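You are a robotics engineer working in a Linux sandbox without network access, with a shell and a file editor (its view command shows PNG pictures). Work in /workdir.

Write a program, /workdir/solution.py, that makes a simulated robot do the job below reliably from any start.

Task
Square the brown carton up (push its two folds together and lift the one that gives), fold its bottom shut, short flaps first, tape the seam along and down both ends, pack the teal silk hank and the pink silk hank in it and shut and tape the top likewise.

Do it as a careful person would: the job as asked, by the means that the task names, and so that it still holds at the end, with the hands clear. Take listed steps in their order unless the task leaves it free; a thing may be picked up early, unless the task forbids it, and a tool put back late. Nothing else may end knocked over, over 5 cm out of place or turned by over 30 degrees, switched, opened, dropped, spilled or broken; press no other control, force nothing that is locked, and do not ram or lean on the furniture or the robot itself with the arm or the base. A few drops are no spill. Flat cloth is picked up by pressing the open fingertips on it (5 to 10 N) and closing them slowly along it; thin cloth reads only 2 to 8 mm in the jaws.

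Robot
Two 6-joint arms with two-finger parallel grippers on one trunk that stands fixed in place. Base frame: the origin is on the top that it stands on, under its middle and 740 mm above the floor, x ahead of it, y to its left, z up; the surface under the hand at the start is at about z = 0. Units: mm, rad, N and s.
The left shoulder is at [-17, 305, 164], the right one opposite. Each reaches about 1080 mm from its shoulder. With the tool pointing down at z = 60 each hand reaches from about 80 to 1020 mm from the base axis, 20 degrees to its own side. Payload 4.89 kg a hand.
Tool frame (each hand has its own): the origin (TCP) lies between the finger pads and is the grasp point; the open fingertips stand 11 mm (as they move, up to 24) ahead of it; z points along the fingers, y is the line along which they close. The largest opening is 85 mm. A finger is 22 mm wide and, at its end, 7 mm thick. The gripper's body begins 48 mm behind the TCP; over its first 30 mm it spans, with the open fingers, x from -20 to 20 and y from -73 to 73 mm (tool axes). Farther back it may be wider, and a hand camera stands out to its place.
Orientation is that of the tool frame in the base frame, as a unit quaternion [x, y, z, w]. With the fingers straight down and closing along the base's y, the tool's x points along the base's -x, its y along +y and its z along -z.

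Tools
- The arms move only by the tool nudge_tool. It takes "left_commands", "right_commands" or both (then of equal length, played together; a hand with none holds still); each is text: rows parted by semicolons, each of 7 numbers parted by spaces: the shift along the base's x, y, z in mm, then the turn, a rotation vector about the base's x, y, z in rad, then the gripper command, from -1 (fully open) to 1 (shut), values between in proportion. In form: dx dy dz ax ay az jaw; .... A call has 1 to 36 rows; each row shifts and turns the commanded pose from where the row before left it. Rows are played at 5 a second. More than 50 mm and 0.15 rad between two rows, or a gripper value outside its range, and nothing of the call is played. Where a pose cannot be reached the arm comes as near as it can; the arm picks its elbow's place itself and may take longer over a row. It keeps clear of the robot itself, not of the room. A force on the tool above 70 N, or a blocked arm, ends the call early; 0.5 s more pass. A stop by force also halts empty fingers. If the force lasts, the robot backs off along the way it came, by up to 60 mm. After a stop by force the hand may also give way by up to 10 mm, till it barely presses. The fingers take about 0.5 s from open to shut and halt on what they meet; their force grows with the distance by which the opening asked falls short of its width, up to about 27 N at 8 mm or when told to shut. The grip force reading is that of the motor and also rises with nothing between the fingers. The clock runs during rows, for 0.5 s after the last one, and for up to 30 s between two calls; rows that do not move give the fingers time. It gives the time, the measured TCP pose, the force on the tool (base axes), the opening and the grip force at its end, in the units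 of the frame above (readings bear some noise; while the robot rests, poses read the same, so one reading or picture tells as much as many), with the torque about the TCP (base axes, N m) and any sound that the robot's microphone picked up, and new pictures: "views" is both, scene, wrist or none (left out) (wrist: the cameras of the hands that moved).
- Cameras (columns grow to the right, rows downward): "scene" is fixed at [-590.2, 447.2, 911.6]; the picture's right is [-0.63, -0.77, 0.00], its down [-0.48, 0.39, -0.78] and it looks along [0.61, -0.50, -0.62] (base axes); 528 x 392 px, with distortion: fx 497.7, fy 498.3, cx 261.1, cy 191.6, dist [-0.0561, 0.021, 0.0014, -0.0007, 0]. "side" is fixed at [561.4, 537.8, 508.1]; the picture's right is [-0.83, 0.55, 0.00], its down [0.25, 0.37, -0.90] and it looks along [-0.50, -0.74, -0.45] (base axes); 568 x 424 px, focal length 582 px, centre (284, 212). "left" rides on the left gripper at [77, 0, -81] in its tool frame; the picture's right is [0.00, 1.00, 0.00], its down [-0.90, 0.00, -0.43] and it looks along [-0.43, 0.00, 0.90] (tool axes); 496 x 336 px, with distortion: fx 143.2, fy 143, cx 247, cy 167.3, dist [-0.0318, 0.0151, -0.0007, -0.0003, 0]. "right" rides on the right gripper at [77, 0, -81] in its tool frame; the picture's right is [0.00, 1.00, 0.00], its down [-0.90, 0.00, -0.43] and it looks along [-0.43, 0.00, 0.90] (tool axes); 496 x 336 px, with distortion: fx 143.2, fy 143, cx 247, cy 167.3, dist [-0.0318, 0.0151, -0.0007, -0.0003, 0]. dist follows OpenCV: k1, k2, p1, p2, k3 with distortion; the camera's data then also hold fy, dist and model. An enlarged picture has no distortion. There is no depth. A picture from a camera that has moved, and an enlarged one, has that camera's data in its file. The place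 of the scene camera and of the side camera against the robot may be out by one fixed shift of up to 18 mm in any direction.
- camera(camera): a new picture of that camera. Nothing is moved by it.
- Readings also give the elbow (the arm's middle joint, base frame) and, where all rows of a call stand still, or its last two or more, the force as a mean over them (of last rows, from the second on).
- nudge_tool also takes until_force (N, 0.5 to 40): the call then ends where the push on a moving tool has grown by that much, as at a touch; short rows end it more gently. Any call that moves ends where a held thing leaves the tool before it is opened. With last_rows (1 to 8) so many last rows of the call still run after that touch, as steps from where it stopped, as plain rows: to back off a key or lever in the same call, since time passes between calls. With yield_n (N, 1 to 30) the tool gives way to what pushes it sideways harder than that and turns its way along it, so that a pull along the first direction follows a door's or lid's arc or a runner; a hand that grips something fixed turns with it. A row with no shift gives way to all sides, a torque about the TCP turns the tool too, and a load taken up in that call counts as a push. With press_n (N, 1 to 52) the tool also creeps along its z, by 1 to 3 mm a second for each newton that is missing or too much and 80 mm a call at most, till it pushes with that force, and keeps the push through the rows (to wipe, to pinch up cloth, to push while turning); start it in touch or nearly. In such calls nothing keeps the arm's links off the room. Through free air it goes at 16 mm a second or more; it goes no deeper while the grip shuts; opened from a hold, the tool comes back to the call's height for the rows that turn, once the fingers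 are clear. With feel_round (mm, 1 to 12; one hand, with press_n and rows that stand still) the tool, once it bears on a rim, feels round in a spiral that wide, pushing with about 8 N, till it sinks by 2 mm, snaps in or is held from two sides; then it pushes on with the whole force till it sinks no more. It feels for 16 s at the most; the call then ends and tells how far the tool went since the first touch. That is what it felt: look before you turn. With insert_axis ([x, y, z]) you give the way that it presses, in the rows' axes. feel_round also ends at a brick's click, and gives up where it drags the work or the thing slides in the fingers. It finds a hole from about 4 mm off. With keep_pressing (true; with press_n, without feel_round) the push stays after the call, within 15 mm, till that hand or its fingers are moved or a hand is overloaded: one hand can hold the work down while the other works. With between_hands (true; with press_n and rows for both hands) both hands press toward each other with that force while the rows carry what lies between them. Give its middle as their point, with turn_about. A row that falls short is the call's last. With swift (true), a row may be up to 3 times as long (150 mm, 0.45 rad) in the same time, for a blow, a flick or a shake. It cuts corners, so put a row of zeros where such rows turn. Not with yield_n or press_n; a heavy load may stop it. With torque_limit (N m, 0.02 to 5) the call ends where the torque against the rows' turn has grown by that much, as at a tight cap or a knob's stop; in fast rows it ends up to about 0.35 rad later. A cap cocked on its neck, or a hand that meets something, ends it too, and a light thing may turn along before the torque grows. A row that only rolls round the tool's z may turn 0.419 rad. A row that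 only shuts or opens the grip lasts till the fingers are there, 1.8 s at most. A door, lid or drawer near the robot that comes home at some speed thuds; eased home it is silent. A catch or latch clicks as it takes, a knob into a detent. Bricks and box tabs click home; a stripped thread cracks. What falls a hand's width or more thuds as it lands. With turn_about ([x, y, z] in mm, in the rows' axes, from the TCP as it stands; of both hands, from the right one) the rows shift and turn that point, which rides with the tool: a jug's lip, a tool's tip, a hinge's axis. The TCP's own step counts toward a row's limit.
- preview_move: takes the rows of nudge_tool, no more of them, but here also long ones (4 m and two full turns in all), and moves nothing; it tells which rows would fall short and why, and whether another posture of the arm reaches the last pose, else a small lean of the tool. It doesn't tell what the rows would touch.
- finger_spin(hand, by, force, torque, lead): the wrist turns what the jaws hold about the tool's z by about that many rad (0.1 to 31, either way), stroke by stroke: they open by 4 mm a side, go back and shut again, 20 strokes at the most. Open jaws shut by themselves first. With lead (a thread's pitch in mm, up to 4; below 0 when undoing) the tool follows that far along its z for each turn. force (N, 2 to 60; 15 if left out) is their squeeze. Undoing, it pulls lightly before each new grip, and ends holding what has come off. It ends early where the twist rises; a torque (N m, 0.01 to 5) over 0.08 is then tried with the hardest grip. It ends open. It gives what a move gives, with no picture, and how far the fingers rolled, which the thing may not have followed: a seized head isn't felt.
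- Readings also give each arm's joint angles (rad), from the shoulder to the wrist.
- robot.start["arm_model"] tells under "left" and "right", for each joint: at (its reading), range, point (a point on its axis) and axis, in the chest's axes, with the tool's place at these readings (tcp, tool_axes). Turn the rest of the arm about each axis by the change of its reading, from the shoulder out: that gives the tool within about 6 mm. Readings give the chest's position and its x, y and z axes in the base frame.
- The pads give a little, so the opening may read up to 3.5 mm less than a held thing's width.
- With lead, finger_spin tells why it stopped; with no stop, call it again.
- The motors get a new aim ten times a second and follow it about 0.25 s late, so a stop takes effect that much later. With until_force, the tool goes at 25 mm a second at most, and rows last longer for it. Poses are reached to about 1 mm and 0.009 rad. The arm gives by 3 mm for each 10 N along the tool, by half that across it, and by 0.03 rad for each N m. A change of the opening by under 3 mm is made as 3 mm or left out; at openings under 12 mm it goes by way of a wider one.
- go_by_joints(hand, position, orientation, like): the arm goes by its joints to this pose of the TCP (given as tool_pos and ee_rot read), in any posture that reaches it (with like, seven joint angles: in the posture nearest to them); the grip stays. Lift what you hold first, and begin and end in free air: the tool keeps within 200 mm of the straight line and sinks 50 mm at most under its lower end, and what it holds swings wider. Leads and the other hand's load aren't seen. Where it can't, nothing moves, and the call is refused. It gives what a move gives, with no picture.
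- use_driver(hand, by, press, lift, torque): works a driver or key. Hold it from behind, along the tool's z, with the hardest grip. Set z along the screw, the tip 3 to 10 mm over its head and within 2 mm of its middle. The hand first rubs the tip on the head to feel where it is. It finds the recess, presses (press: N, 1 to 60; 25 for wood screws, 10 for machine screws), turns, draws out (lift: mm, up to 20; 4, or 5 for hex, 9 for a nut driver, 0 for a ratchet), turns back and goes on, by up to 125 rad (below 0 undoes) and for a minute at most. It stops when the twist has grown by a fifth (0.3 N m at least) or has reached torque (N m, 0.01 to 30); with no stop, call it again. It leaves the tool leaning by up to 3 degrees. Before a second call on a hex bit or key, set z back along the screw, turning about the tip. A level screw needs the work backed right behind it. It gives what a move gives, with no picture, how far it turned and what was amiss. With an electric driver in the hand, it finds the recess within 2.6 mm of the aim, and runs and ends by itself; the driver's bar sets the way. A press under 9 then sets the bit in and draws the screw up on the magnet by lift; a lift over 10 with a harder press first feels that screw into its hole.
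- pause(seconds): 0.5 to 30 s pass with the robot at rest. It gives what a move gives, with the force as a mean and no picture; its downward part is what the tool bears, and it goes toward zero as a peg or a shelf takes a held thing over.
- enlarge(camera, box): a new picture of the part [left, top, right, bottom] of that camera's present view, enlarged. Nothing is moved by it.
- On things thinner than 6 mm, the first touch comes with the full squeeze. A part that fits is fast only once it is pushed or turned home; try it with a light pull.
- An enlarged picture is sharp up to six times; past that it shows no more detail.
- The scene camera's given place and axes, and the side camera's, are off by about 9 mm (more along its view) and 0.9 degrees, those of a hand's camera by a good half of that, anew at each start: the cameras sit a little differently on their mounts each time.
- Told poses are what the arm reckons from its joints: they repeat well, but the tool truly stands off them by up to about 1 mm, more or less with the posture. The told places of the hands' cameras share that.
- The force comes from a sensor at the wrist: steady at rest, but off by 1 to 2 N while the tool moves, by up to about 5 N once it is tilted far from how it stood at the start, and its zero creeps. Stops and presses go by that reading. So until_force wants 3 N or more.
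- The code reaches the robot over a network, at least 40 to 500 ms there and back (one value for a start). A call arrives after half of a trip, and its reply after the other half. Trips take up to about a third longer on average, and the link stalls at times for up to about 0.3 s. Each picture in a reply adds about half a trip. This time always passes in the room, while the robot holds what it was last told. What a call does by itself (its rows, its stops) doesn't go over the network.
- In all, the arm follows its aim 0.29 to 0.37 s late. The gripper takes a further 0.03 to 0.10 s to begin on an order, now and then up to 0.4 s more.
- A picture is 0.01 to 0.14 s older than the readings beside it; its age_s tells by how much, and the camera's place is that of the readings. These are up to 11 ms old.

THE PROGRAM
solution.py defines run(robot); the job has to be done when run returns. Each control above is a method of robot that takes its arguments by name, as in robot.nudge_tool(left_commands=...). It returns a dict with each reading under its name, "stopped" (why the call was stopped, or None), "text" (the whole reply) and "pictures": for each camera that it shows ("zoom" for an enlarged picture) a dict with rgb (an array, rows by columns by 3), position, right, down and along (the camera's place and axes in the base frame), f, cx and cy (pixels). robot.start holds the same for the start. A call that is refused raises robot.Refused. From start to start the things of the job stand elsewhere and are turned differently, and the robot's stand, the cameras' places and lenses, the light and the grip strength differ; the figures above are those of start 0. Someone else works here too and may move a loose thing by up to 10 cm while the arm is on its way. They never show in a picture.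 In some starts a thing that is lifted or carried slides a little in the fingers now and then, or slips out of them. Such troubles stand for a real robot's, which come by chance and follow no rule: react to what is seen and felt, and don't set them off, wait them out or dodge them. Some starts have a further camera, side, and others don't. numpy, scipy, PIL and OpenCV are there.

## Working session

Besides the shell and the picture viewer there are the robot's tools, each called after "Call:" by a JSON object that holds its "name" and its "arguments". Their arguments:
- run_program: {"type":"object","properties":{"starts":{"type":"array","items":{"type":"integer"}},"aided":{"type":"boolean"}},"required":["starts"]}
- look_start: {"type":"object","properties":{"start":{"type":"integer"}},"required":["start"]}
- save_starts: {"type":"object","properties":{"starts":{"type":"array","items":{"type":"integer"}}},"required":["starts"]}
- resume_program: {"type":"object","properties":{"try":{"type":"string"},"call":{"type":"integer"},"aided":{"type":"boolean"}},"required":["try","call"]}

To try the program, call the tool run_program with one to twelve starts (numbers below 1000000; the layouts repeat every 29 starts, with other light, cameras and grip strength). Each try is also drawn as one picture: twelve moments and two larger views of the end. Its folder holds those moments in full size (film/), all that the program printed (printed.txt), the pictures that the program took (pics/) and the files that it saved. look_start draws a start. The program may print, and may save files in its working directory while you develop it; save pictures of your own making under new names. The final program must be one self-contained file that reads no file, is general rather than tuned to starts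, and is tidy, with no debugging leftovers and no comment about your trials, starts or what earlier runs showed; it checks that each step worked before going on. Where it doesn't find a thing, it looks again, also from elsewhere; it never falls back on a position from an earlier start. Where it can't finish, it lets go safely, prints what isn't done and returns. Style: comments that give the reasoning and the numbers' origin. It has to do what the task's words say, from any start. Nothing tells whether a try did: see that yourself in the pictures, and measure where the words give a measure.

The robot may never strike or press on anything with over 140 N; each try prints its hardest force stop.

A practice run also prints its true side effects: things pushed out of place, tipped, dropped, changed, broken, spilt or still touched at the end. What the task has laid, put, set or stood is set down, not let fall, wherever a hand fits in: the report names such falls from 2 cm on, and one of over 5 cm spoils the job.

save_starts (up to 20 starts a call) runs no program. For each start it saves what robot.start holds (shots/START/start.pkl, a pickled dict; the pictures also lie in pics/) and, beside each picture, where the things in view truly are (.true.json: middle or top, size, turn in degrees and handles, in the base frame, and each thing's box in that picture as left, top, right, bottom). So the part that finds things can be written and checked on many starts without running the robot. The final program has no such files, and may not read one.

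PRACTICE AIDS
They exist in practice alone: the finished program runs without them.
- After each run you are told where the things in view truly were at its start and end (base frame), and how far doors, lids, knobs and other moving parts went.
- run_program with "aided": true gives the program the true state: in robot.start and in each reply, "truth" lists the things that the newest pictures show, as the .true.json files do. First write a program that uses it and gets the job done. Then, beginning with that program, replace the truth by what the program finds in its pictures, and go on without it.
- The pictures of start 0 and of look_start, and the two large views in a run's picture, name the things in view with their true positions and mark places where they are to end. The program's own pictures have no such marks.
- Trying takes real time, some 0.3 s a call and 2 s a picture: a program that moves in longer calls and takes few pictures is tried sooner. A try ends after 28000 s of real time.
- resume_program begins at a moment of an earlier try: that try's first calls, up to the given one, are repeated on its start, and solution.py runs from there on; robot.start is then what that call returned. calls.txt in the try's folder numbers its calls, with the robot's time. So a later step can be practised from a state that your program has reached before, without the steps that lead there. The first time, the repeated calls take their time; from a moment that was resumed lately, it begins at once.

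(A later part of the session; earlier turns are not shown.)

```bash
cd /workdir; ls; ls dev; wc -l dev/*.py; cat dev/lib0.py dev/kin.py dev/util.py
```

```text
__pycache__
dev
mont.py
pics
runs
shots
solution.py
start0
dr
dry.py
e.py
e_flip.py
e_gun.py
e_slip.py
e_sq.py
e_sq2.py
e_t.py
kin.py
lay.py
lib0.py
mk
pre.py
show
util.py
vis.py
   24 dev/dry.py
   20 dev/e.py
   14 dev/e_flip.py
   14 dev/e_gun.py
   22 dev/e_slip.py
   35 dev/e_sq.py
   69 dev/e_sq2.py
   50 dev/e_t.py
   59 dev/kin.py
    2 dev/lay.py
  141 dev/lib0.py
    1 dev/pre.py
   55 dev/util.py
   36 dev/vis.py
  542 total
import numpy as np, json, cv2, time, re
from PIL import Image
from scipy.spatial.transform import Rotation as Rot
np.set_printoptions(suppress=True, precision=1, linewidth=200)
HANDS=('left','right')
def V(*a): return np.array(a,float)
def unit(v): v=np.asarray(v,float); return v/np.linalg.norm(v)
def rot(axis,deg): return Rot.from_rotvec(unit(axis)*np.radians(deg)).as_matrix()
X,Y,Z=np.eye(3)
def frame(z,x):
    z=unit(z); x=unit(np.asarray(x,float)-np.dot(x,z)*z); return np.column_stack([x,np.cross(z,x),z])
def down(yaw=0): return rot(Z,yaw)@frame(-Z,-X)
def jawcmd(w): return float(np.clip(1-2*w/85.,-1,1))
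class Bot:
    def __init__(s,robot):
        s.r=robot; s.n=0
        s.last=robot.start
        if 'left_tool_pos' not in s.last: s.last=robot.pause(seconds=0.5)
        import pickle; pickle.dump(dict(s.last),open('last0.pkl','wb'))
        s.p={};s.R={};s.w={}
        for h in HANDS:
            s.sync(h); s.w[h]=0 if s.last[h+'_finger_force']>5 else min(85,s.last[h+'_gripper_width'])
    def pos(s,h): return np.array(s.last[h+'_tool_pos'],float)
    def ori(s,h): return Rot.from_quat(s.last[h+'_ee_rot']).as_matrix()
    def force(s,h): return np.array(s.last[h+'_wrist_force'],float)
    def width(s,h): return s.last[h+'_gripper_width']
    def sync(s,h): s.p[h]=s.pos(h); s.R[h]=s.ori(h)
    def log(s,tag='',hands=HANDS):
        L=s.last
        o=f"[{L['t']:.1f}] {tag}"
        for h in hands:
            e=np.degrees(Rot.from_matrix(s.ori(h)@s.R[h].T).magnitude())
            o+=f" | {h[0]} {s.pos(h)} e{s.pos(h)-s.p[h]} a{e:.1f} F{s.force(h)} w{s.width(h)}"
        if L['stopped']: o+=' TOUCH' if 'as was asked' in L['stopped'] else ' STOP '+L['stopped']
        print(o)
    def move(s,left=None,right=None,step=30.,ang=0.12,tag='',quiet=False,hold=0,**kw):
        """left/right: list of waypoints (p,R,w), None keeps."""
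        W={h:(w if isinstance(w,list) else [w]) for h,w in (('left',left),('right',right)) if w is not None}
        K=max(len(w) for w in W.values())
        cur={h:(s.p[h].copy(),s.R[h].copy(),s.w[h]) for h in W}
        seq=[]
        for k in range(K):
            nxt={}
            for h in W:
                w=tuple(W[h][min(k,len(W[h])-1)])+(None,None)
                nxt[h]=tuple(c if x is None else x for c,x in zip(cur[h],w))
            n=1
            for h in W:
                n=max(n,int(np.ceil(np.linalg.norm(nxt[h][0]-cur[h][0])/step-1e-6)),int(np.ceil(Rot.from_matrix(nxt[h][1]@cur[h][1].T).magnitude()/ang-1e-6)))
            for i in range(1,n+1):
                t=i/n
                seq.append({h:(cur[h][0]+(nxt[h][0]-cur[h][0])*t,Rot.from_rotvec(Rot.from_matrix(nxt[h][1]@cur[h][1].T).as_rotvec()*t).as_matrix()@cur[h][1],cur[h][2]+(nxt[h][2]-cur[h][2])*t) for h in W})
            cur=nxt
        return s.play(seq+[seq[-1]]*hold,tag,quiet,**kw)
    def travel(s,left=None,right=None,tag='',quiet=True,step=45.,**kw):
        W={h:(w if isinstance(w,list) else [w]) for h,w in (('left',left),('right',right)) if w is not None}
        K=max(len(w) for w in W.values())
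        cur={h:(s.p[h].copy(),s.R[h].copy(),s.w[h]) for h in W}
        seq=[]
        for k in range(K):
            nxt={h:tuple(c if x is None else x for c,x in zip(cur[h],tuple(W[h][min(k,len(W[h])-1)])+(None,None))) for h in W}
            q0={h:ik(h,*cur[h][:2]) for h in W}; q1={h:ik(h,*nxt[h][:2]) for h in W}
            for h in W:
                if q1[h] is None: raise RuntimeError(f'no ik {h} {nxt[h][0]}')
            n=1
            while True:
                part=[{h:(lambda P,R:(P[-1],R,cur[h][2]+(nxt[h][2]-cur[h][2])*i/n))(*fk(h,q0[h]+(q1[h]-q0[h])*i/n)) for h in W} for i in range(n+1)]
                m=max(max(np.linalg.norm(a[h][0]-c[h][0])/step,Rot.from_matrix(a[h][1]@c[h][1].T).magnitude()/0.145) for a,c in zip(part,part[1:]) for h in W)
                if m<=1: break
                n=max(n+1,int(n*m))
            seq+=part[1:]; cur=nxt
        return s.play(seq,tag,quiet,**kw)
    def check(s,seq):
        worst={}
        for h in seq[0]:
            zs=[st[h][0][2] for st in seq]
            if min(zs)<min(s.p[h][2],zs[-1],120)-15: worst[h+'dip']=(min(zs),)
        for st in seq[::2]+seq[-1:]:
            C={}
            for h in HANDS:
                p,R,w=st.get(h,(s.p[h],s.R[h],s.w[h])); q=ik(h,p,R)
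                if margin(q)<0.02: raise RuntimeError(f'unreachable {h} {p} {q if q is None else np.degrees(q)}')
                C[h]=capsules(h,q,w)
                if h not in st: continue
                for k,v in (('wall',min((742-max(c[0][0],c[1][0])-c[2],n) for n,c in C[h].items())),('ward',min((725-max(c[0][1],c[1][1])-c[2],n) for n,c in C[h].items())),('self',selfgap(C[h])),('sing',(np.degrees(q[4]),)),('table',min((min(c[0][2],c[1][2])-c[2],n) for n,c in C[h].items() if n[0] not in 'fb'))):
                    if v[0]<10: worst[h+k]=min(worst.get(h+k,v),v)
            g=gap(C['left'],C['right'])
            if g[0]<10: worst['arms']=min(worst.get('arms',g),g)
        if worst: print('    !!',{k:(round(float(v[0])),)+v[1:] for k,v in worst.items()})
    def play(s,seq,tag='',quiet=False,**kw):
        W=list(seq[0]); s.check(seq)
        while seq:
            part,seq=seq[:36],seq[36:]
            a={}
            for h in W:
                rows=[]
                for st in part:
                    p,R,w=st[h]
                    d=p-s.p[h]; r=Rot.from_matrix(R@s.R[h].T).as_rotvec()
                    rows.append('%.3f %.3f %.3f %.5f %.5f %.5f %.4f'%(*d,*r,jawcmd(w)))
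                    s.p[h],s.R[h],s.w[h]=np.array(p,float),R,w
                a[h+'_commands']='; '.join(rows)
            s.last=s.r.nudge_tool(**a,**kw)
            if not quiet or s.last['stopped']: s.log(tag,list(W))
            extra=[l for l in s.last['text'].split('\n') if not l.startswith(('t:','left_','right_','chest','stopped in','hardest','stops so','left joints','right joints'))]
            if extra: print('    >>',extra)
            for h in W:
                if h+' hand out of reach' in s.last['text']: s.sync(h)
            if s.last['stopped']:
                for h in (W if "as was asked" in s.last["stopped"] else HANDS): s.sync(h)
                if 'held thing left' in s.last['stopped'] and getattr(s,'goon',True):
                    k=int(re.search(r'row (\d+)',s.last['stopped']).group(1)) if 'in row' in s.last['stopped'] else len(part)
                    seq=part[max(0,k-2):]+seq; continue
                if 'as much as was asked' not in s.last['stopped']: raise RuntimeError(s.last['stopped'])
                return False
        return True
    def truth(s,names=None,r=None):
        T={t['name']:t for t in (r or s.last).get('truth',[])}
        o=''
        for n,t in T.items():
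            if names and not any(k in n for k in names): continue
            if 'now' in t: o+=f" {n[13:]}={t['now']:.0f};"
            else: o+=f" {n}: {t.get('centre',t.get('top'))} yaw{t.get('yaw')} tilt{t.get('tilt')};"
        print('    T',o)
        return T
    def pic(s,cam,name=None,box=None):
        r=s.r.enlarge(camera=cam,box=[int(b) for b in box]) if box is not None else s.r.camera(camera=cam)
        p=r['pictures']['zoom' if box is not None else cam]
        s.lastpic=r
        if name:
            Image.fromarray(p['rgb']).save(name+'.png')
            json.dump({k:(v.tolist() if hasattr(v,'tolist') else v) for k,v in p.items() if k!='rgb'}|{'truth':r.get('truth'),'read':{k:v for k,v in s.last.items() if k.startswith(('left_','right_'))}},open(name+'.json','w'),default=lambda o:o.tolist())
        return p
    def zoom(s,cam,name,centre,radius):
        if not hasattr(s,'cams'): s.cams={}
        if cam not in s.cams or cam in HANDS:
            s.cams[cam]=s.r.start['pictures'][cam] if cam in s.r.start.get('pictures',{}) and cam not in HANDS else s.pic(cam)
        c=s.cams[cam]; d=np.asarray(centre,float)-c['position']; z=d@c['along']
        u=c['cx']+c['f']*(d@c['right'])/z; v=c['cy']+c['f']*(d@c['down'])/z; r=c['f']*radius/z
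        H,Wd=c['rgb'].shape[:2]
        return s.pic(cam,name,[max(0,u-r*1.3),max(0,v-r),min(Wd,u+r*1.3),min(H,v+r)])
QLO=np.array([-2.967,-1.658,0.035,-1.152,-2.967,-3.054]); QHI=np.array([2.967,1.955,2.862,4.765,2.967,3.054])
MIR=np.diag([1.,-1,1]); BASE=V(60,-420,164)
def _rz(a): c,s=np.cos(a),np.sin(a); return np.array([[c,-s,0],[s,c,0],[0,0,1]])
def _ry(a): c,s=np.cos(a),np.sin(a); return np.array([[c,0,s],[0,1,0],[-s,0,c]])
def _rx(a): c,s=np.cos(a),np.sin(a); return np.array([[1,0,0],[0,c,-s],[0,s,c]])
def fk(h,q):
    R1=_rz(q[0]); n=R1[:,1]; R2=R1@_ry(q[1]); R3=R2@_ry(q[2]); R4=R3@_ry(-q[3]); R5=R4@_rx(-q[4]); R6=R5@_ry(q[5])
    R=R6@np.array([[-1.,0,0],[0,0,1],[0,1,0]])
    S=BASE+138*n; E1=S+425*R2[:,2]; E2=E1-131*n; W0=E2+392*R3[:,2]; W1=W0+127*n; W2=W1+100*R4[:,0]; T=W2+242*R[:,2]
    P=np.array([BASE,S,E1,E2,W0,W1,W2,T])
    if h=='left': P=P@MIR; R=MIR@R@MIR
    return P,R
def ik(h,p,R,back=False,flip=False):
    if h=='left': p=MIR@p; R=MIR@R@MIR
    z=R[:,2]; W=p-242*z-BASE; r=np.hypot(W[0],W[1])
    if r<135: return None
    q1=np.arctan2(W[1],W[0])-(np.pi-np.arcsin(134/r) if back else np.arcsin(134/r)); q1=(q1+np.pi)%(2*np.pi)-np.pi
    R1=_rz(q1); M=R1.T@R@np.array([[-1.,0,0],[0,0,1],[0,1,0]]).T
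    sg=-1 if flip else 1
    q5=sg*np.arccos(np.clip(M[1,1],-1,1))
    a=np.arctan2(-sg*M[0,1],-sg*M[2,1]); q6=np.arctan2(-sg*M[1,0],sg*M[1,2])
    w=R1.T@W-100*_ry(a)[:,0]
    c=(w[0]**2+w[2]**2-425**2-392**2)/(2*425*392)
    if abs(c)>1: return None
    q3=np.arccos(c); q2=np.arctan2(w[0],w[2])-np.arctan2(392*np.sin(q3),425+392*c)
    q4=(q2+q3-a+1.33)%(2*np.pi)-1.33
    return np.array([q1,q2,q3,q4,q5,q6])
def margin(q): return -1 if q is None else min((q-QLO).min(),(QHI-q).min())
def capsules(h,q,w=85):
    P,R=fk(h,q); B,S,E1,E2,W0,W1,W2,T=P; n=unit(S-B); a=unit(W2-W1); x,y,z=R.T
    C={'base':(B-V(0,0,130),B+V(0,0,30),66),'sh':(B,S+20*n,62),'up':(S,E1,50),'el':(E1+20*n,E2,60),'fo':(E2,W0,42),
       'w0':(W0-15*n,W1,42),'w1':(W1-20*a,W2,42),'w2':(W2-20*z,T-105*z,40),
       'cam':(T+40*x-105*z,T+85*x-97*z,22)}
    for s in(-1,1):
        C['f%d'%s]=(T+s*y*(w/2+4)+z*(15-13*(w/85)**2),T+s*y*(w/2+6)-z*20,9)
        C['k%d'%s]=(T+s*y*(w/2+12)-z*32,T+s*y*45-z*70,19)
    return C
def segd(a,b,c,d):
    t=np.linspace(0,1,25)[:,None]; P=a+(b-a)*t; e=d-c
    s=np.clip((P-c)@e/max(e@e,1e-9),0,1)[:,None]; return np.linalg.norm(P-c-s*e,axis=1).min()
def gap(C1,C2):
    return min((segd(a[0],a[1],b[0],b[1])-a[2]-b[2],i,j) for i,a in C1.items() for j,b in C2.items())
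def selfgap(C):
    return min(gap({k:C[k] for k in('base','sh','up')},{k:C[k] for k in C if k not in('base','sh','up','el','fo')}),gap({'fo':C['fo']},{k:C[k] for k in('w2','cam','k1','k-1')}))
def joints(r,h): q=r[h+'_joint angles']; return np.array(q[:2]+q[3:])
def boxgap(C,c,R,half):
    best=(1e9,'')
    for n,(a,b,r) in C.items():
        P=(a+(b-a)*np.linspace(0,1,15)[:,None]-c)@R; q=np.abs(P)-half
        best=min(best,((np.linalg.norm(np.maximum(q,0),axis=1)+np.minimum(q.max(1),0)).min()-r,n))
    return best
def leafbox(c=V(630,325,0)):
    up=V(np.sin(np.radians(31.5)),0,np.cos(np.radians(31.5)))
    return c-94*X+up*155,np.column_stack([up,Y,np.cross(up,Y)]),V(155,210,4)
def quality(h,p,R,w=85):
    q=ik(h,p,R)
    if q is None: return (-99,'ik')
    C=capsules(h,q,w)
    return min((np.degrees(margin(q))*4,'lim%d'%np.minimum(q-QLO,QHI-q).argmin()),((np.degrees(q[4])-15)*3,'sing'),(selfgap(C)[0],'self'),(boxgap(C,*leafbox())[0],'leaf'),(min(742-max(c[0][0],c[1][0])-c[2] for c in C.values()),'wall'),(min(min(c[0][2],c[1][2])-c[2] for n,c in C.items() if n[0] not in 'fb'),'table'))
def chk(h,p,R,w=85,**k):
    q=ik(h,p,R,**k)
    if q is None: print(h,'no ik'); return None
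    C=capsules(h,q,w); g=selfgap(C)
    print(h,p,'q',np.degrees(q).round(),'margin %.0f'%np.degrees(margin(q)),'self %.0f %s %s'%g,'wrist',fk(h,q)[0][6].round())
    return C
def tipz(R,w):
    """TCP height at which the lowest fingertip corner touches z=0."""
    t=11+13*np.sqrt(max(0,1-(w/85)**2))
    return max(-(R@V(sx*11,sy*(w/2+7),t))[2] for sx in(-1,1) for sy in(-1,1))
def things(r): return {t['name']:t for t in r.get('truth',[])}
def clear_out(): print('.'*1500)
def run(robot):
    import pickle
    if type(robot).__name__!='Fake': pickle.dump(dict(robot.start),open('state.pkl','wb'))
    try: main(robot)
    except Exception:
        import traceback; print(traceback.format_exc()[-600:])
    finally:
        if type(robot).__name__!='Fake': pickle.dump(dict(robot.pause(seconds=0.5)),open('last1.pkl','wb'))
        print((' '*150+'\n')*22)
def ang(b,k='back wall'):
    return {n[13:]:t['now'] for n,t in things(b.last).items() if n.endswith('wall')}
def axes(yaw):
    a=np.radians(yaw); e=V(np.cos(a),np.sin(a),0); return e,np.cross(Z,e)
def flat(p): return V(p[0],p[1],0)
def leafgrip(c,yaw):
    e,t=axes(yaw); up=np.sin(np.radians(31.5))*t+np.cos(np.radians(31.5))*Z
    p=flat(c)-94*t+Z*3+up*170+e*200
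    return p,frame(-e*np.sin(1.05)-up*np.cos(1.05),up)
CAMP=V(77,0,-81); CAMR=np.column_stack([V(0,1,0),unit(V(-.9,0,-.43)),unit(V(-.43,0,.9))])
def look(eye,target,up=Z):
    a=unit(np.asarray(target,float)-eye); r=unit(np.cross(a,up)); R=np.column_stack([r,np.cross(a,r),a])@CAMR.T
    return eye-R@CAMP,R
GP=V(-200,33.3,2); GR=frame(-Z+X*np.tan(np.radians(38)),X)
def gunpose(roller,d,th):
    r=np.radians(th); u=-Z*np.cos(r)+d*np.sin(r); v=-Z*np.sin(r)-d*np.cos(r); G=np.column_stack([u,v,np.cross(u,v)])
    return roller+G@GP,G@GR,0

def view(h,eye,target):
    best=None; a=unit(np.asarray(target,float)-eye); up0=Z if abs(a[2])<.99 else X
    for roll in range(-180,180,30):
      for pitch in (0,15,30,45):
        p,R=look(eye,target,rot(a,roll)@up0); R=rot(R[:,1],-pitch)@R; p=eye-R@CAMP; q=ik(h,p,R)
        if margin(q)<0.15 or q[4]<0.35: continue
        C=capsules(h,q)
        if selfgap(C)[0]<15 or min(min(c[0][2],c[1][2])-c[2] for n,c in C.items() if n!='base')<25 or max(max(c[0][0],c[1][0])+c[2] for c in C.values())>740: continue
        sc=abs(roll)+pitch
        if best is None or sc<best[0]: best=sc,p,R
    return best[1],best[2],85
def guncaps(p,R):
    G=R@GR.T; o=p-G@GP; f=lambda *a:o+G@V(*a)
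    C={'handle':(f(-170,33,0),f(-280,33,0),20),'roller':(f(0,0,-18),f(0,0,18),13),'neck':(f(-20,12,0),f(-60,40,0),28)}
    for k in range(3): a=k*np.pi/3; C['roll%d'%k]=(f(-110+30*np.cos(a),62+30*np.sin(a),0),f(-110-30*np.cos(a),62-30*np.sin(a),0),31)
    return C
```

```bash
cd /workdir; cat dev/e_sq2.py dev/e_gun.py dev/e_t.py dev/e_flip.py; cat dev/mk dev/show dev/dr
```

```text
def st(b,tag=''):
    T=things(b.last); print('   ',tag,{n[13:].replace(' flap','').replace('bottom','b'):round(t['now']) for n,t in T.items() if 'now' in t and (abs(t['now'])>.5) and n[13:] not in('back wall','right wall')},[(T[k].get('centre',T[k].get('top')),T[k]['yaw'],T[k].get('tilt')) for k in('brown carton','brown carton inside') if k in T])
def square(b,over):
    C=things(b.last)['brown carton inside']; e,t=axes(C['yaw']); c=flat(C['top'])+39.5*t
    A=c-106*e+4*Z; B=c+106*e+4*Z
    def LP(a,sq): 
        lean=np.clip(a-50,0,44); r=np.radians(a)
        R=frame(-Z+e*np.tan(np.radians(lean)),-e); tip=R@V(-11,0,21); z=tipz(R,40)+0.5; h=z+tip[2]-4
        d=(h*np.cos(r)-4)/np.sin(r) if a>60 else -4
        p=A+e*(d+sq)-tip; p[2]=z; return p,R,40
    def RP(a,sq,dz=0):
        R=frame(-Z+e*np.tan(np.radians(np.interp(a,[2,90,120],[0,25,55]))),e); r=np.radians(a)
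        P=B+142*(np.cos(r)*e+np.sin(r)*Z)+4*e+4*Z
        return P-sq*unit(P-A)-R@V(-11,0,10)+dz*Z,R,40
    b.move(left=LP(2,8),right=RP(2,8),step=3)
    b.move(right=[RP(a,8) for a in (3,4,5,6,8,10)],step=3)
    As=range(15,106,5); sq=lambda a:np.interp(a,[10,20,30,60],[8,0,-1,-1])
    b.move(left=[LP(a,sq(a)) for a in As],right=[RP(a,sq(a)) for a in As],step=14); st(b)
    return RP,e
def clamp(c,e,roll,gap,w=70,lean=30):
    out={}
    for h,sg in (('left',1),('right',-1)):
        R=rot(-e,roll)@frame(-Z+sg*e*np.tan(np.radians(lean)),-sg*e)
        out[h]=(c-sg*e*(114+gap)-R@V(-11,0,16),R,w)
    return out
def both(L): return {h:[o[h] for o in L] for h in HANDS}
def quarter(b,c,e,c1,e1=-Y):
    b.travel(**clamp(c+Z*60,e,-45,45))
    b.move(**clamp(c,e,-45,25),quiet=1)
    b.move(**clamp(c,e,-45,-4),step=5,hold=2); st(b,'clamped')
    m=flat(c1)+Z*165
    b.move(**both([clamp(flat(c)+Z*max(130,c[2]+30),e,-45,-4)]+[clamp(m,e1,r,-4) for r in range(-45,46,5)]+[clamp(c1+Z*10,e1,45,-4)]),step=20); st(b,'turned')
    b.move(**clamp(c1,e1,45,-4),step=3,hold=1); st(b,'down')
    b.move(**clamp(c1,e1,45,6),step=3,quiet=1); b.move(**clamp(c1,e1,45,40),quiet=1); st(b,'free')
WC=V(415,-100,0); WY=-72; WE,WT=axes(WY)
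def prep(b):
    T=things(b.r.start); L=T['carton leaflet']
    p,R=leafgrip(L['centre'],L['yaw']); p1,R1=leafgrip(V(570,L['centre'][1]+60,0),-90); p2,R2=leafgrip(V(620,290,0),-90)
    b.move(left=(flat(b.p['left'])+Z*340,),right=(flat(b.p['right'])+Z*340,),quiet=1)
    pre=p-60*R[:,2]
    b.travel(right=[(flat(pre)+Z*340,R,60)],left=(V(280,150,340),down(0)))
    b.move(right=[(pre,),(p,)],step=20,quiet=1)
    b.move(right=(p,R,0),hold=3,quiet=1)
    b.move(right=[(p1,R1),(p2,R2)],step=25)
    b.move(right=(p2,R2,50),hold=2,quiet=1);b.move(right=[(p2-Y*60,),(p2+V(-120,-450,100),)],quiet=1);b.truth(['leaf'])
    C=T['brown carton inside']
    for k in range(3):
        e,t=axes(C['yaw']); c=flat(C['top'])+39.5*t
        if np.linalg.norm(c-WC)<6 and abs(C['yaw']-WY)<2: break
        m=c+70*e; R=frame(-Z,-t)
        b.travel(left=(m+Z*(200 if k==0 else 100),R,85)); b.move(left=(m+Z*32,),quiet=1)
        b.move(left=(m+Z*15,),until_force=5,step=2,quiet=1)
        b.move(left=(b.p['left']-Z*5,),hold=2)
        b.move(left=(WC+70*WE+Z*b.p['left'][2],frame(-Z,-WT)),step=15,quiet=1)
        b.move(left=(b.p['left']+Z*100,),quiet=1);C=b.truth(['inside'])['brown carton inside']
    e,t=axes(C['yaw']); c=flat(C['top'])+39.5*t
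    A=c-110*e; C=c+260*e
    RL=frame(-Z,-e); RR=frame(-Z,e)
    pl=A-e*22+Z*(tipz(RL,40)+1); pr=C+e*22+Z*(tipz(RR,40)+0.5)
    b.travel(left=(flat(pl)+Z*150,RL,40),right=(pr+Z*150,RR,40))
    b.move(left=(pl+Z*10,),right=(pr+Z*10,),quiet=1)
    b.move(left=(pl,),right=(pr,),step=4,quiet=1)
def tiplen(w): return 10+13*np.sqrt(max(0,1-(w/88)**2))
def onflap(hinge,inw,al,rho,lean,w=30,press=0):
    r=np.radians(al); f=np.sin(r)*inw+np.cos(r)*Z; m=-np.cos(r)*inw+np.sin(r)*Z
    R=frame(-Z+inw*np.tan(np.radians(lean)),-inw)
    tip=min((R@V(s*11,0,tiplen(w)) for s in(-1,1)),key=lambda p:p@m)
    mid=R@V(0,0,tiplen(w))
    return hinge+f*(rho-mid@f)+m*(2-press-tip@m),R,w
def getgun(b,g,up=250):
    u,v=axes(g['yaw']); c=flat(g['centre'])+31*u+12*v
    rad=axes(-20)[0]; R=frame(-Z-rad*np.tan(np.radians(22)),rad)
    p=c+Z*(tipz(R,70)+54)
    b.travel(right=(p+Z*60,R,70)); b.move(right=(p+Z*8,),quiet=1)
    b.move(right=(p-Z*10,),until_force=5,step=2,quiet=1)
    b.move(right=(b.p['right']-Z*4,),hold=2,quiet=1)
    b.move(right=(V(520,-600,b.p['right'][2]),rot(Z,10)@R),step=15)
    b.move(right=(b.p['right']+Z*80,),quiet=1); b.pic('right'); g=b.truth(['gun'],b.lastpic).get('red tape gun')
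    if type(b.r).__name__=='Fake': g={'centre':V(490,-615,29),'yaw':6}
    u,v=axes(g['yaw']); G=np.column_stack([u,v,Z]); p=np.array(g['centre'])+G@(GP+V(141,-50,0)); R=G@GR
    b.travel(right=(p+Z*100,R,50)); b.move(right=(p,),step=15); b.move(right=(p,R,0),hold=3)
    b.pic('right','a0')
    b.move(right=(p+Z*up,),step=25,hold=3)
GR=frame(-Z+X*np.tan(np.radians(43.5)),X); GP=V(-202.2,33.2,0.6)
def hold(c,e,top,s,dz=0):
    R=frame(-Z+e*np.tan(np.radians(30)),-e); w=56
    tip=R@V(11,0,tiplen(w))
    return c-e*s+Z*(top+dz)-tip,R,w
def side(c,e,top,s,dz=0):
    t=np.cross(Z,e); R=frame(-Z-t*np.tan(np.radians(25)),t); w=80
    return c-e*s+t*64+Z*(top+dz)-R@V(11,0,tiplen(w)),R,w
def tapeenv(b):
    T=things(b.last).get('brown carton inside',{'top':[449,-70,0],'yaw':-12.5}); c=flat(T['top']); e,t=axes(T['yaw']); d=-e; top=168.5
    P=lambda s,z,th=-30:gunpose(c+d*s+Z*(top+z),d,th)
    b.F0=V(0,0,-4.9)
    def rep(tag,pic=True,cam='scene',s=-80):
        print(tag,'F(d,w,z)',V(*[(b.force('right')-b.F0)@a for a in (d,np.cross(Z,d),Z)]),b.width('right'))
        if pic:
            b.n+=1; b.zoom(cam,'a%d'%b.n,c+d*s+Z*160,120); st(b)
    return c,d,P,rep
def cl2(c,a,roll,gap): return clamp(c,a,roll,gap-35)
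def quarter2(b,c,a,z0,z1,c1,lo,hi):
    """lo: depth below centre at start, hi: extent ahead"""
    b.travel(**cl2(c+Z*(z0+20),a,45,40))
    b.move(**cl2(c+Z*z0,a,45,12),quiet=1)
    b.move(**cl2(c+Z*z0,a,45,-4),step=4,hold=2); st(b,'clamped')
    L=[cl2(c+Z*(z0+8),a,45,-4)]
    for r in range(5,91,5):
        k=r/90; L.append(cl2(c+(c1-c)*k+Z*(8+z0*np.cos(np.radians(r))+z1*np.sin(np.radians(r))),a,45-r,-4))
    b.move(**both(L),step=20); st(b,'turned')
    b.move(**cl2(c1+Z*z1,a,-45,-4),step=3,hold=1,quiet=1)
    b.move(**cl2(c1+Z*z1,a,-45,6),step=3,quiet=1); b.move(**cl2(c1+Z*(z1+20),a,-45,40),quiet=1); st(b,'free')
def tape(b,c,e,top):
    d=-e; P=lambda s,z,th:gunpose(c+d*s+Z*(top-.5+z),d,th)
    def rep(tag): print(tag,'F(d,w,z)',V(*[(b.force('right')-b.F0)@a for a in (d,np.cross(Z,d),Z)]),b.width('right'))
    b.travel(right=P(-140,60,-5),step=30); b.move(right=P(-138,-57,-5),hold=3,quiet=1); b.F0=b.force('right')
    b.move(right=P(-117,-57,-5),step=4,hold=2,quiet=1); rep('wall')
    b.move(right=P(-117,-4,-5),step=6,hold=1,quiet=1); rep('up')
    b.move(right=[P(-124,4,-5),P(-120,18,-5),P(-104,18,-5),P(-102,11,-5)],hold=2,quiet=1); rep('corner')
    b.move(right=P(-30,11,-5),step=8,hold=2,quiet=1); rep('half')
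    b.move(left=hold(c,e,top,20,60),step=10,quiet=1)
    b.move(left=(b.p['left']+V(0,120,30),),quiet=1)
    b.travel(left=side(c+Y*30,e,top,0,60)); b.move(left=side(c,e,top,0,10),quiet=1); b.move(left=side(c,e,top,0,-10),step=3,hold=2); st(b)
    b.move(right=P(-30,11,-5),quiet=1)
    b.move(right=[P(*a) for a in ((10,10.5,-20),(50,8,-40),(95,5,-54),(112,5,-54))],step=8,hold=2,quiet=1); rep('end')
    b.move(right=[P(*a,-54) for a in ((134,5),(134,-16),(122,-16))],step=5,hold=2,quiet=1); rep('wall2')
    b.move(right=P(122,-57,-54),step=6,hold=2,quiet=1); rep('down')
    b.move(right=P(123.5,-57,-36),ang=.04,hold=2,quiet=1); rep('cut')
    b.move(right=[P(136,-57,-36),P(136,30,-20),P(0,60,-20)],quiet=1)
    b.move(left=(b.p['left']+V(0,20,60),),quiet=1)
    u,v=axes(5); G=np.column_stack([u,v,Z]); p=V(490,-615,29)+G@(GP+V(141,-50,0)); R=G@GR
    b.travel(right=(p+Z*250,R,0),step=30); b.move(right=(p+Z*12,),hold=2)
    b.move(right=(p-Z*5,),step=2,until_force=3); b.move(right=(None,None,45),hold=2); b.move(right=(p+Z*150,),quiet=1); b.truth(['gun'])
def main(robot):
    b=Bot(robot); c,d,P,rep=tapeenv(b); e=-d; t=np.cross(Z,e)
    b.move(left=hold(c,e,169,20,-8),hold=2); st(b)
    b.move(right=(b.p['right']+Z*150,),quiet=1)
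    tape(b,c,e,169)
    b.travel(**cl2(c+Z*200,-t,0,40)); b.move(**cl2(c+Z*122,-t,0,15),quiet=1); b.move(**cl2(c+Z*122,-t,0,-4),step=4,hold=2)
    c=V(440,0,0); t=Y; e=X
    b.move(**both([cl2(c+Z*126,-t,0,-4),cl2(c+Z*122,-t,0,-4)]),step=15,hold=1); b.move(**cl2(c+Z*122,-t,0,20),step=4); st(b)
    b.move(**both([cl2(c+Z*134,-t,r,30) for r in (0,15,30)]),quiet=1)
    quarter2(b,c,-t,122,114,c,0,0)
    b.move(**both([cl2(c+Z*134,-t,-r,40) for r in (30,15,0,-15,-30)]),quiet=1)
    quarter2(b,c,-t,114,47.5,V(460,0,0),0,0)
    b.move(**cl2(V(460,0,250),-t,-20,40),quiet=1)
    b.pic('scene','a1');b.pic('side','a2')
#!/bin/bash
cd /workdir/dev; cat "$@" > ../solution.py; python3 -m py_compile ../solution.py
#!/bin/bash
cd /workdir; d=$(ls -d runs/* | sort -V | tail -1); echo $d; grep -v '^ *$' $d/printed.txt | cut -c1-${W:-230}; tail -1 $d/calls.txt
python3 -c "from PIL import Image; Image.new('RGB',(8,8)).save('/tmp/m.png')"
ls $d/a*.png >/dev/null 2>&1 && python3 mont.py /tmp/m.png ${1:-3} $(ls -v $d/a*.png); date +%T
#!/bin/bash
cd /workdir/dev; python3 dry.py "$@" | grep -v '^ *$' | cut -c1-190 | grep -E '!!|Error|^#' ; echo dry done
```

```bash
cd /workdir; cat dev/dry.py dev/vis.py dev/lay.py mont.py; for r in 027 028 029 031; do echo "=== $r"; sed -n '/^def main/,$p' runs/${r}_start8/solution.py; done; cat start0/pics/000_scene.true.json 2>/dev/null | head -c 2500; ls shots/0 shots/0/pics
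```

```text
import pickle,sys,runpy,numpy as np,glob,json,os
from scipy.spatial.transform import Rotation as Rot
s=sys.argv[1]
class Fake:
    Refused=ValueError
    def __init__(z):
        z.start=pickle.load(open(f'/workdir/shots/{s}/start.pkl','rb'))
        z.start['truth']=list({t['name']:t for f in glob.glob(f'/workdir/shots/{s}/pics/*.true.json') for t in json.load(open(f))['things']}.values())
        z.pics=z.start['pictures']; z.tr=z.start['truth']; z.s=dict(z.start)
        if len(sys.argv)>2:
            d=glob.glob(f'/workdir/runs/{sys.argv[2]}*')[0]; z.start=pickle.load(open(d+'/state.pkl','rb')); z.s=pickle.load(open(d+('/last1.pkl' if len(sys.argv)>3 else '/last0.pkl'),'rb')); z.tr=z.s.get('truth',[]); z.start=z.s if len(sys.argv)>3 else z.start
        z.s['text']='t:'; z.s['stopped']=None
    def nudge_tool(z,**k):
        z.s=dict(z.s)
        for h in('left','right'):
            for r in filter(None,k.get(h+'_commands','').split(';')):
                r=np.array(r.split(),float); assert np.linalg.norm(r[:3])<=50 and np.linalg.norm(r[3:6])<=.15
                z.s[h+'_tool_pos']=np.array(z.s[h+'_tool_pos'])+r[:3]; z.s[h+'_ee_rot']=(Rot.from_rotvec(r[3:6])*Rot.from_quat(z.s[h+'_ee_rot'])).as_quat()
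        return z.s
    def pause(z,**k): return z.s
    def camera(z,camera,**k): p=z.pics[camera]; return {'pictures':{camera:p,'zoom':p},'truth':z.tr}
    enlarge=camera
os.makedirs('/tmp/dry',exist_ok=True); os.chdir('/tmp/dry')
runpy.run_path('/workdir/solution.py')['run'](Fake())
import numpy as np, json, cv2
from PIL import Image
def load(name):
    c=json.load(open(name+'.json')); c={k:(np.array(v) if k in('position','right','down','along','dist') else v) for k,v in c.items()}
    c['rgb']=np.array(Image.open(name+'.png').convert('RGB')); return c
def proj(c,P):
    d=np.asarray(P,float)-c['position']; z=d@c['along']; x=d@c['right']/z; y=d@c['down']/z
    if c.get('dist') is not None:
        k1,k2,p1,p2,k3=c['dist']; r=x*x+y*y; g=1+k1*r+k2*r*r+k3*r**3
        x,y=x*g+2*p1*x*y+p2*(r+2*x*x),y*g+p1*(r+2*y*y)+2*p2*x*y
    u=np.stack([c['cx']+c['f']*x,c['cy']+c.get('fy',c['f'])*y],-1)
    return np.where((z>1)[...,None],u,-1e4)
def ray(c,uv):
    K=np.array([[c['f'],0,c['cx']],[0,c.get('fy',c['f']),c['cy']],[0,0,1]])
    n=cv2.undistortPoints(np.array(uv,float).reshape(-1,1,2),K,np.array(c.get('dist',np.zeros(5)),float)).reshape(-1,2)
    return n[:,:1]*c['right']+n[:,1:]*c['down']+c['along']
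def onz(c,uv,z):
    d=ray(c,uv); return c['position']+d*((z-c['position'][2])/d[:,2:])
def tri(obs):
    A=np.zeros((3,3));b=np.zeros(3)
    for c,uv in obs:
        d=ray(c,uv)[0]; d/=np.linalg.norm(d); M=np.eye(3)-np.outer(d,d); A+=M; b+=M@c['position']
    return np.linalg.solve(A,b)
def ortho(c,o,a,b,ra,rb,s=3,grid=20):
    u=np.arange(ra[0],ra[1],1/s); v=np.arange(rb[1],rb[0],-1/s)
    P=np.array(o)+u[None,:,None]*np.array(a)+v[:,None,None]*np.array(b)
    m=proj(c,P).astype(np.float32)-0.5
    im=cv2.remap(c['rgb'],m[...,0],m[...,1],cv2.INTER_LINEAR)
    if grid:
      ov=im.copy()
      for t in range(int(np.ceil(ra[0]/grid))*grid,ra[1],grid):
        x=int((t-ra[0])*s); cv2.line(ov,(x,0),(x,im.shape[0]),(255,255,255),1); cv2.putText(im,str(t),(x+2,12),0,0.4,(255,255,0));cv2.putText(ov,str(t),(x+2,12),0,0.4,(255,255,0))
      for t in range(int(np.ceil(rb[0]/grid))*grid,rb[1],grid):
        y=int((rb[1]-t)*s); cv2.line(ov,(0,y),(im.shape[1],y),(255,255,255),1); cv2.putText(im,str(t),(2,y-2),0,0.4,(255,255,0));cv2.putText(ov,str(t),(2,y-2),0,0.4,(255,255,0))
      im=cv2.addWeighted(im,0.7,ov,0.3,0)
    return im
import glob,json
def layout(s): return {t['name']:t for f in glob.glob(f'/workdir/shots/{s}/pics/*.true.json') for t in json.load(open(f))['things']}
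import sys
from PIL import Image, ImageDraw
out=sys.argv[1]; fs=sys.argv[3:]; n=min(len(fs),int(sys.argv[2]))
ims=[Image.open(f).convert('RGB') for f in fs]
w=max(i.width for i in ims); h=max(i.height for i in ims)
W=Image.new('RGB',(w*n,h*((len(ims)+n-1)//n)))
for k,i in enumerate(ims):
    ImageDraw.Draw(i).text((3,3),fs[k].split('/')[-1],fill=(255,255,0))
    W.paste(i,(w*(k%n),h*(k//n)))
W.save(out)
=== 027
def main(robot):
    b=Bot(robot); prep(b); RP,e=square(b,0)
    b.move(right=RP(110,0,-1),quiet=1)
    b.move(left=[(b.p['left']-e*30,),(b.p['left']-e*110+Z*40,)],quiet=1)
    b.move(right=[RP(a,0,-1) for a in range(115,131,5)],step=14,quiet=1)
    b.move(right=[RP(a,0,-1) for a in range(131,145)],until_force=5);st(b)
    b.move(right=[RP(a,-2,2) for a in range(130,65,-5)],step=14);st(b)
    T=things(b.last)['brown carton inside']; c=flat(T['top'])+39.5*WT+Z*75+e*12
    b.move(right=(b.p['right']+e*20+Z*20,),quiet=1)
    quarter(b,c,e,WC+120.5*Z,WE)
    b.travel(**clamp(WC+225*Z,WE,0,25,40)); st(b)
    b.zoom('side','a1',WC+150*Z,200); b.pic('left','a2'); b.pic('right','a3')
    print([(t['name'][13:],t['centre'],t.get('pivot')) for t in b.lastpic['truth'] if 'pivot' in t])
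=== 028
def main(robot):
    b=Bot(robot); prep(b); RP,e=square(b,0)
    b.move(right=RP(110,0,-1),quiet=1)
    b.move(left=[(b.p['left']-e*30,),(b.p['left']-e*110+Z*40,)],quiet=1)
    b.move(right=[RP(a,0,-1) for a in range(115,131,5)],step=14,quiet=1)
    b.move(right=[RP(a,0,-1) for a in range(131,145)],until_force=5);st(b)
    b.move(right=[RP(a,-2,2) for a in range(130,65,-5)],step=14);st(b)
    T=things(b.last)['brown carton inside']; c=flat(T['top'])+39.5*WT+Z*75+e*12
    b.move(right=(b.p['right']+e*20+Z*20,),quiet=1)
    quarter(b,c,e,WC+120.5*Z,WE)
    b.travel(**clamp(WC+225*Z,WE,0,25,40)); st(b)
    b.zoom('side','a1',WC+150*Z,200); b.pic('left','a2'); b.pic('right','a3')
    print([(t['name'][13:],t['centre'],t.get('pivot')) for t in b.lastpic['truth'] if 'pivot' in t])
=== 029
def main(robot):
    b=Bot(robot); c=V(420,-98,0); e,t=axes(-76)
    S=lambda al,rho=55:dict(left=onflap(c-112*e+163*Z,e,al,rho,25),right=onflap(c+112*e+163*Z,-e,al,rho,25))
    b.move(**S(-15),quiet=1)
    a0=-10
    for top in (45,90,110,130):
        b.move(**both([S(a) for a in range(a0,top+1,5)]),hold=3); st(b,top)
        b.move(**both([S(a) for a in range(top,top-70,-5)]),hold=3); st(b,'back'); a0=top-65
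    b.move(**both([S(a) for a in range(a0,131,5)]),quiet=1)
    b.move(**both([S(a) for a in range(131,146,2)]),until_force=6); st(b,'lim')
    b.zoom('side','a1',c+170*Z,180)
    b.move(**both([S(a) for a in range(130,50,-5)]),hold=3); st(b,'back')
    b.move(left=(b.p['left']+Z*100,),right=(b.p['right']+Z*100,)); st(b)
    b.last=robot.pause(seconds=20); st(b,'wait')
    b.zoom('side','a2',c+170*Z,180); b.pic('left','a3')
=== 031
def main(robot):
    b=Bot(robot); c=V(419,-98,0); e,t=axes(-75)
    L=lambda al,rho=55:dict(right=onflap(c-77*t+167*Z,t,al,rho,28),left=onflap(c+77*t+167*Z,-t,al,rho,28))
    up=lambda D,z:{h:(p+Z*z,R,w) for h,(p,R,w) in D.items()}
    b.move(left=(b.p["left"]+Z*0-e*60,),right=(b.p["right"]+Z*0+e*60,)); st(b)
    b.travel(**up(L(-20),70)); b.move(**L(-20),quiet=1)
    for a in (10,15,20,25,30,45,60,75,85,90):
        b.move(**L(a),step=5,hold=2); st(b,a)
    b.zoom('side','a1',c+170*Z,180)
    b.move(**L(94),step=5,hold=2); st(b,94)
    b.move(**L(98),step=5,hold=2); st(b,98)
    b.move(**both([L(a) for a in range(90,15,-5)]),hold=3); st(b,'back')
    b.zoom('side','a2',c+170*Z,180); b.pic('left','a3')
shots/0:
pics
start.pkl

shots/0/pics:
000_left.json
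000_left.png
000_left.true.json
000_right.json
000_right.png
000_right.true.json
000_scene.json
000_scene.png
000_scene.true.json
000_side.json
000_side.png
000_side.true.json
```

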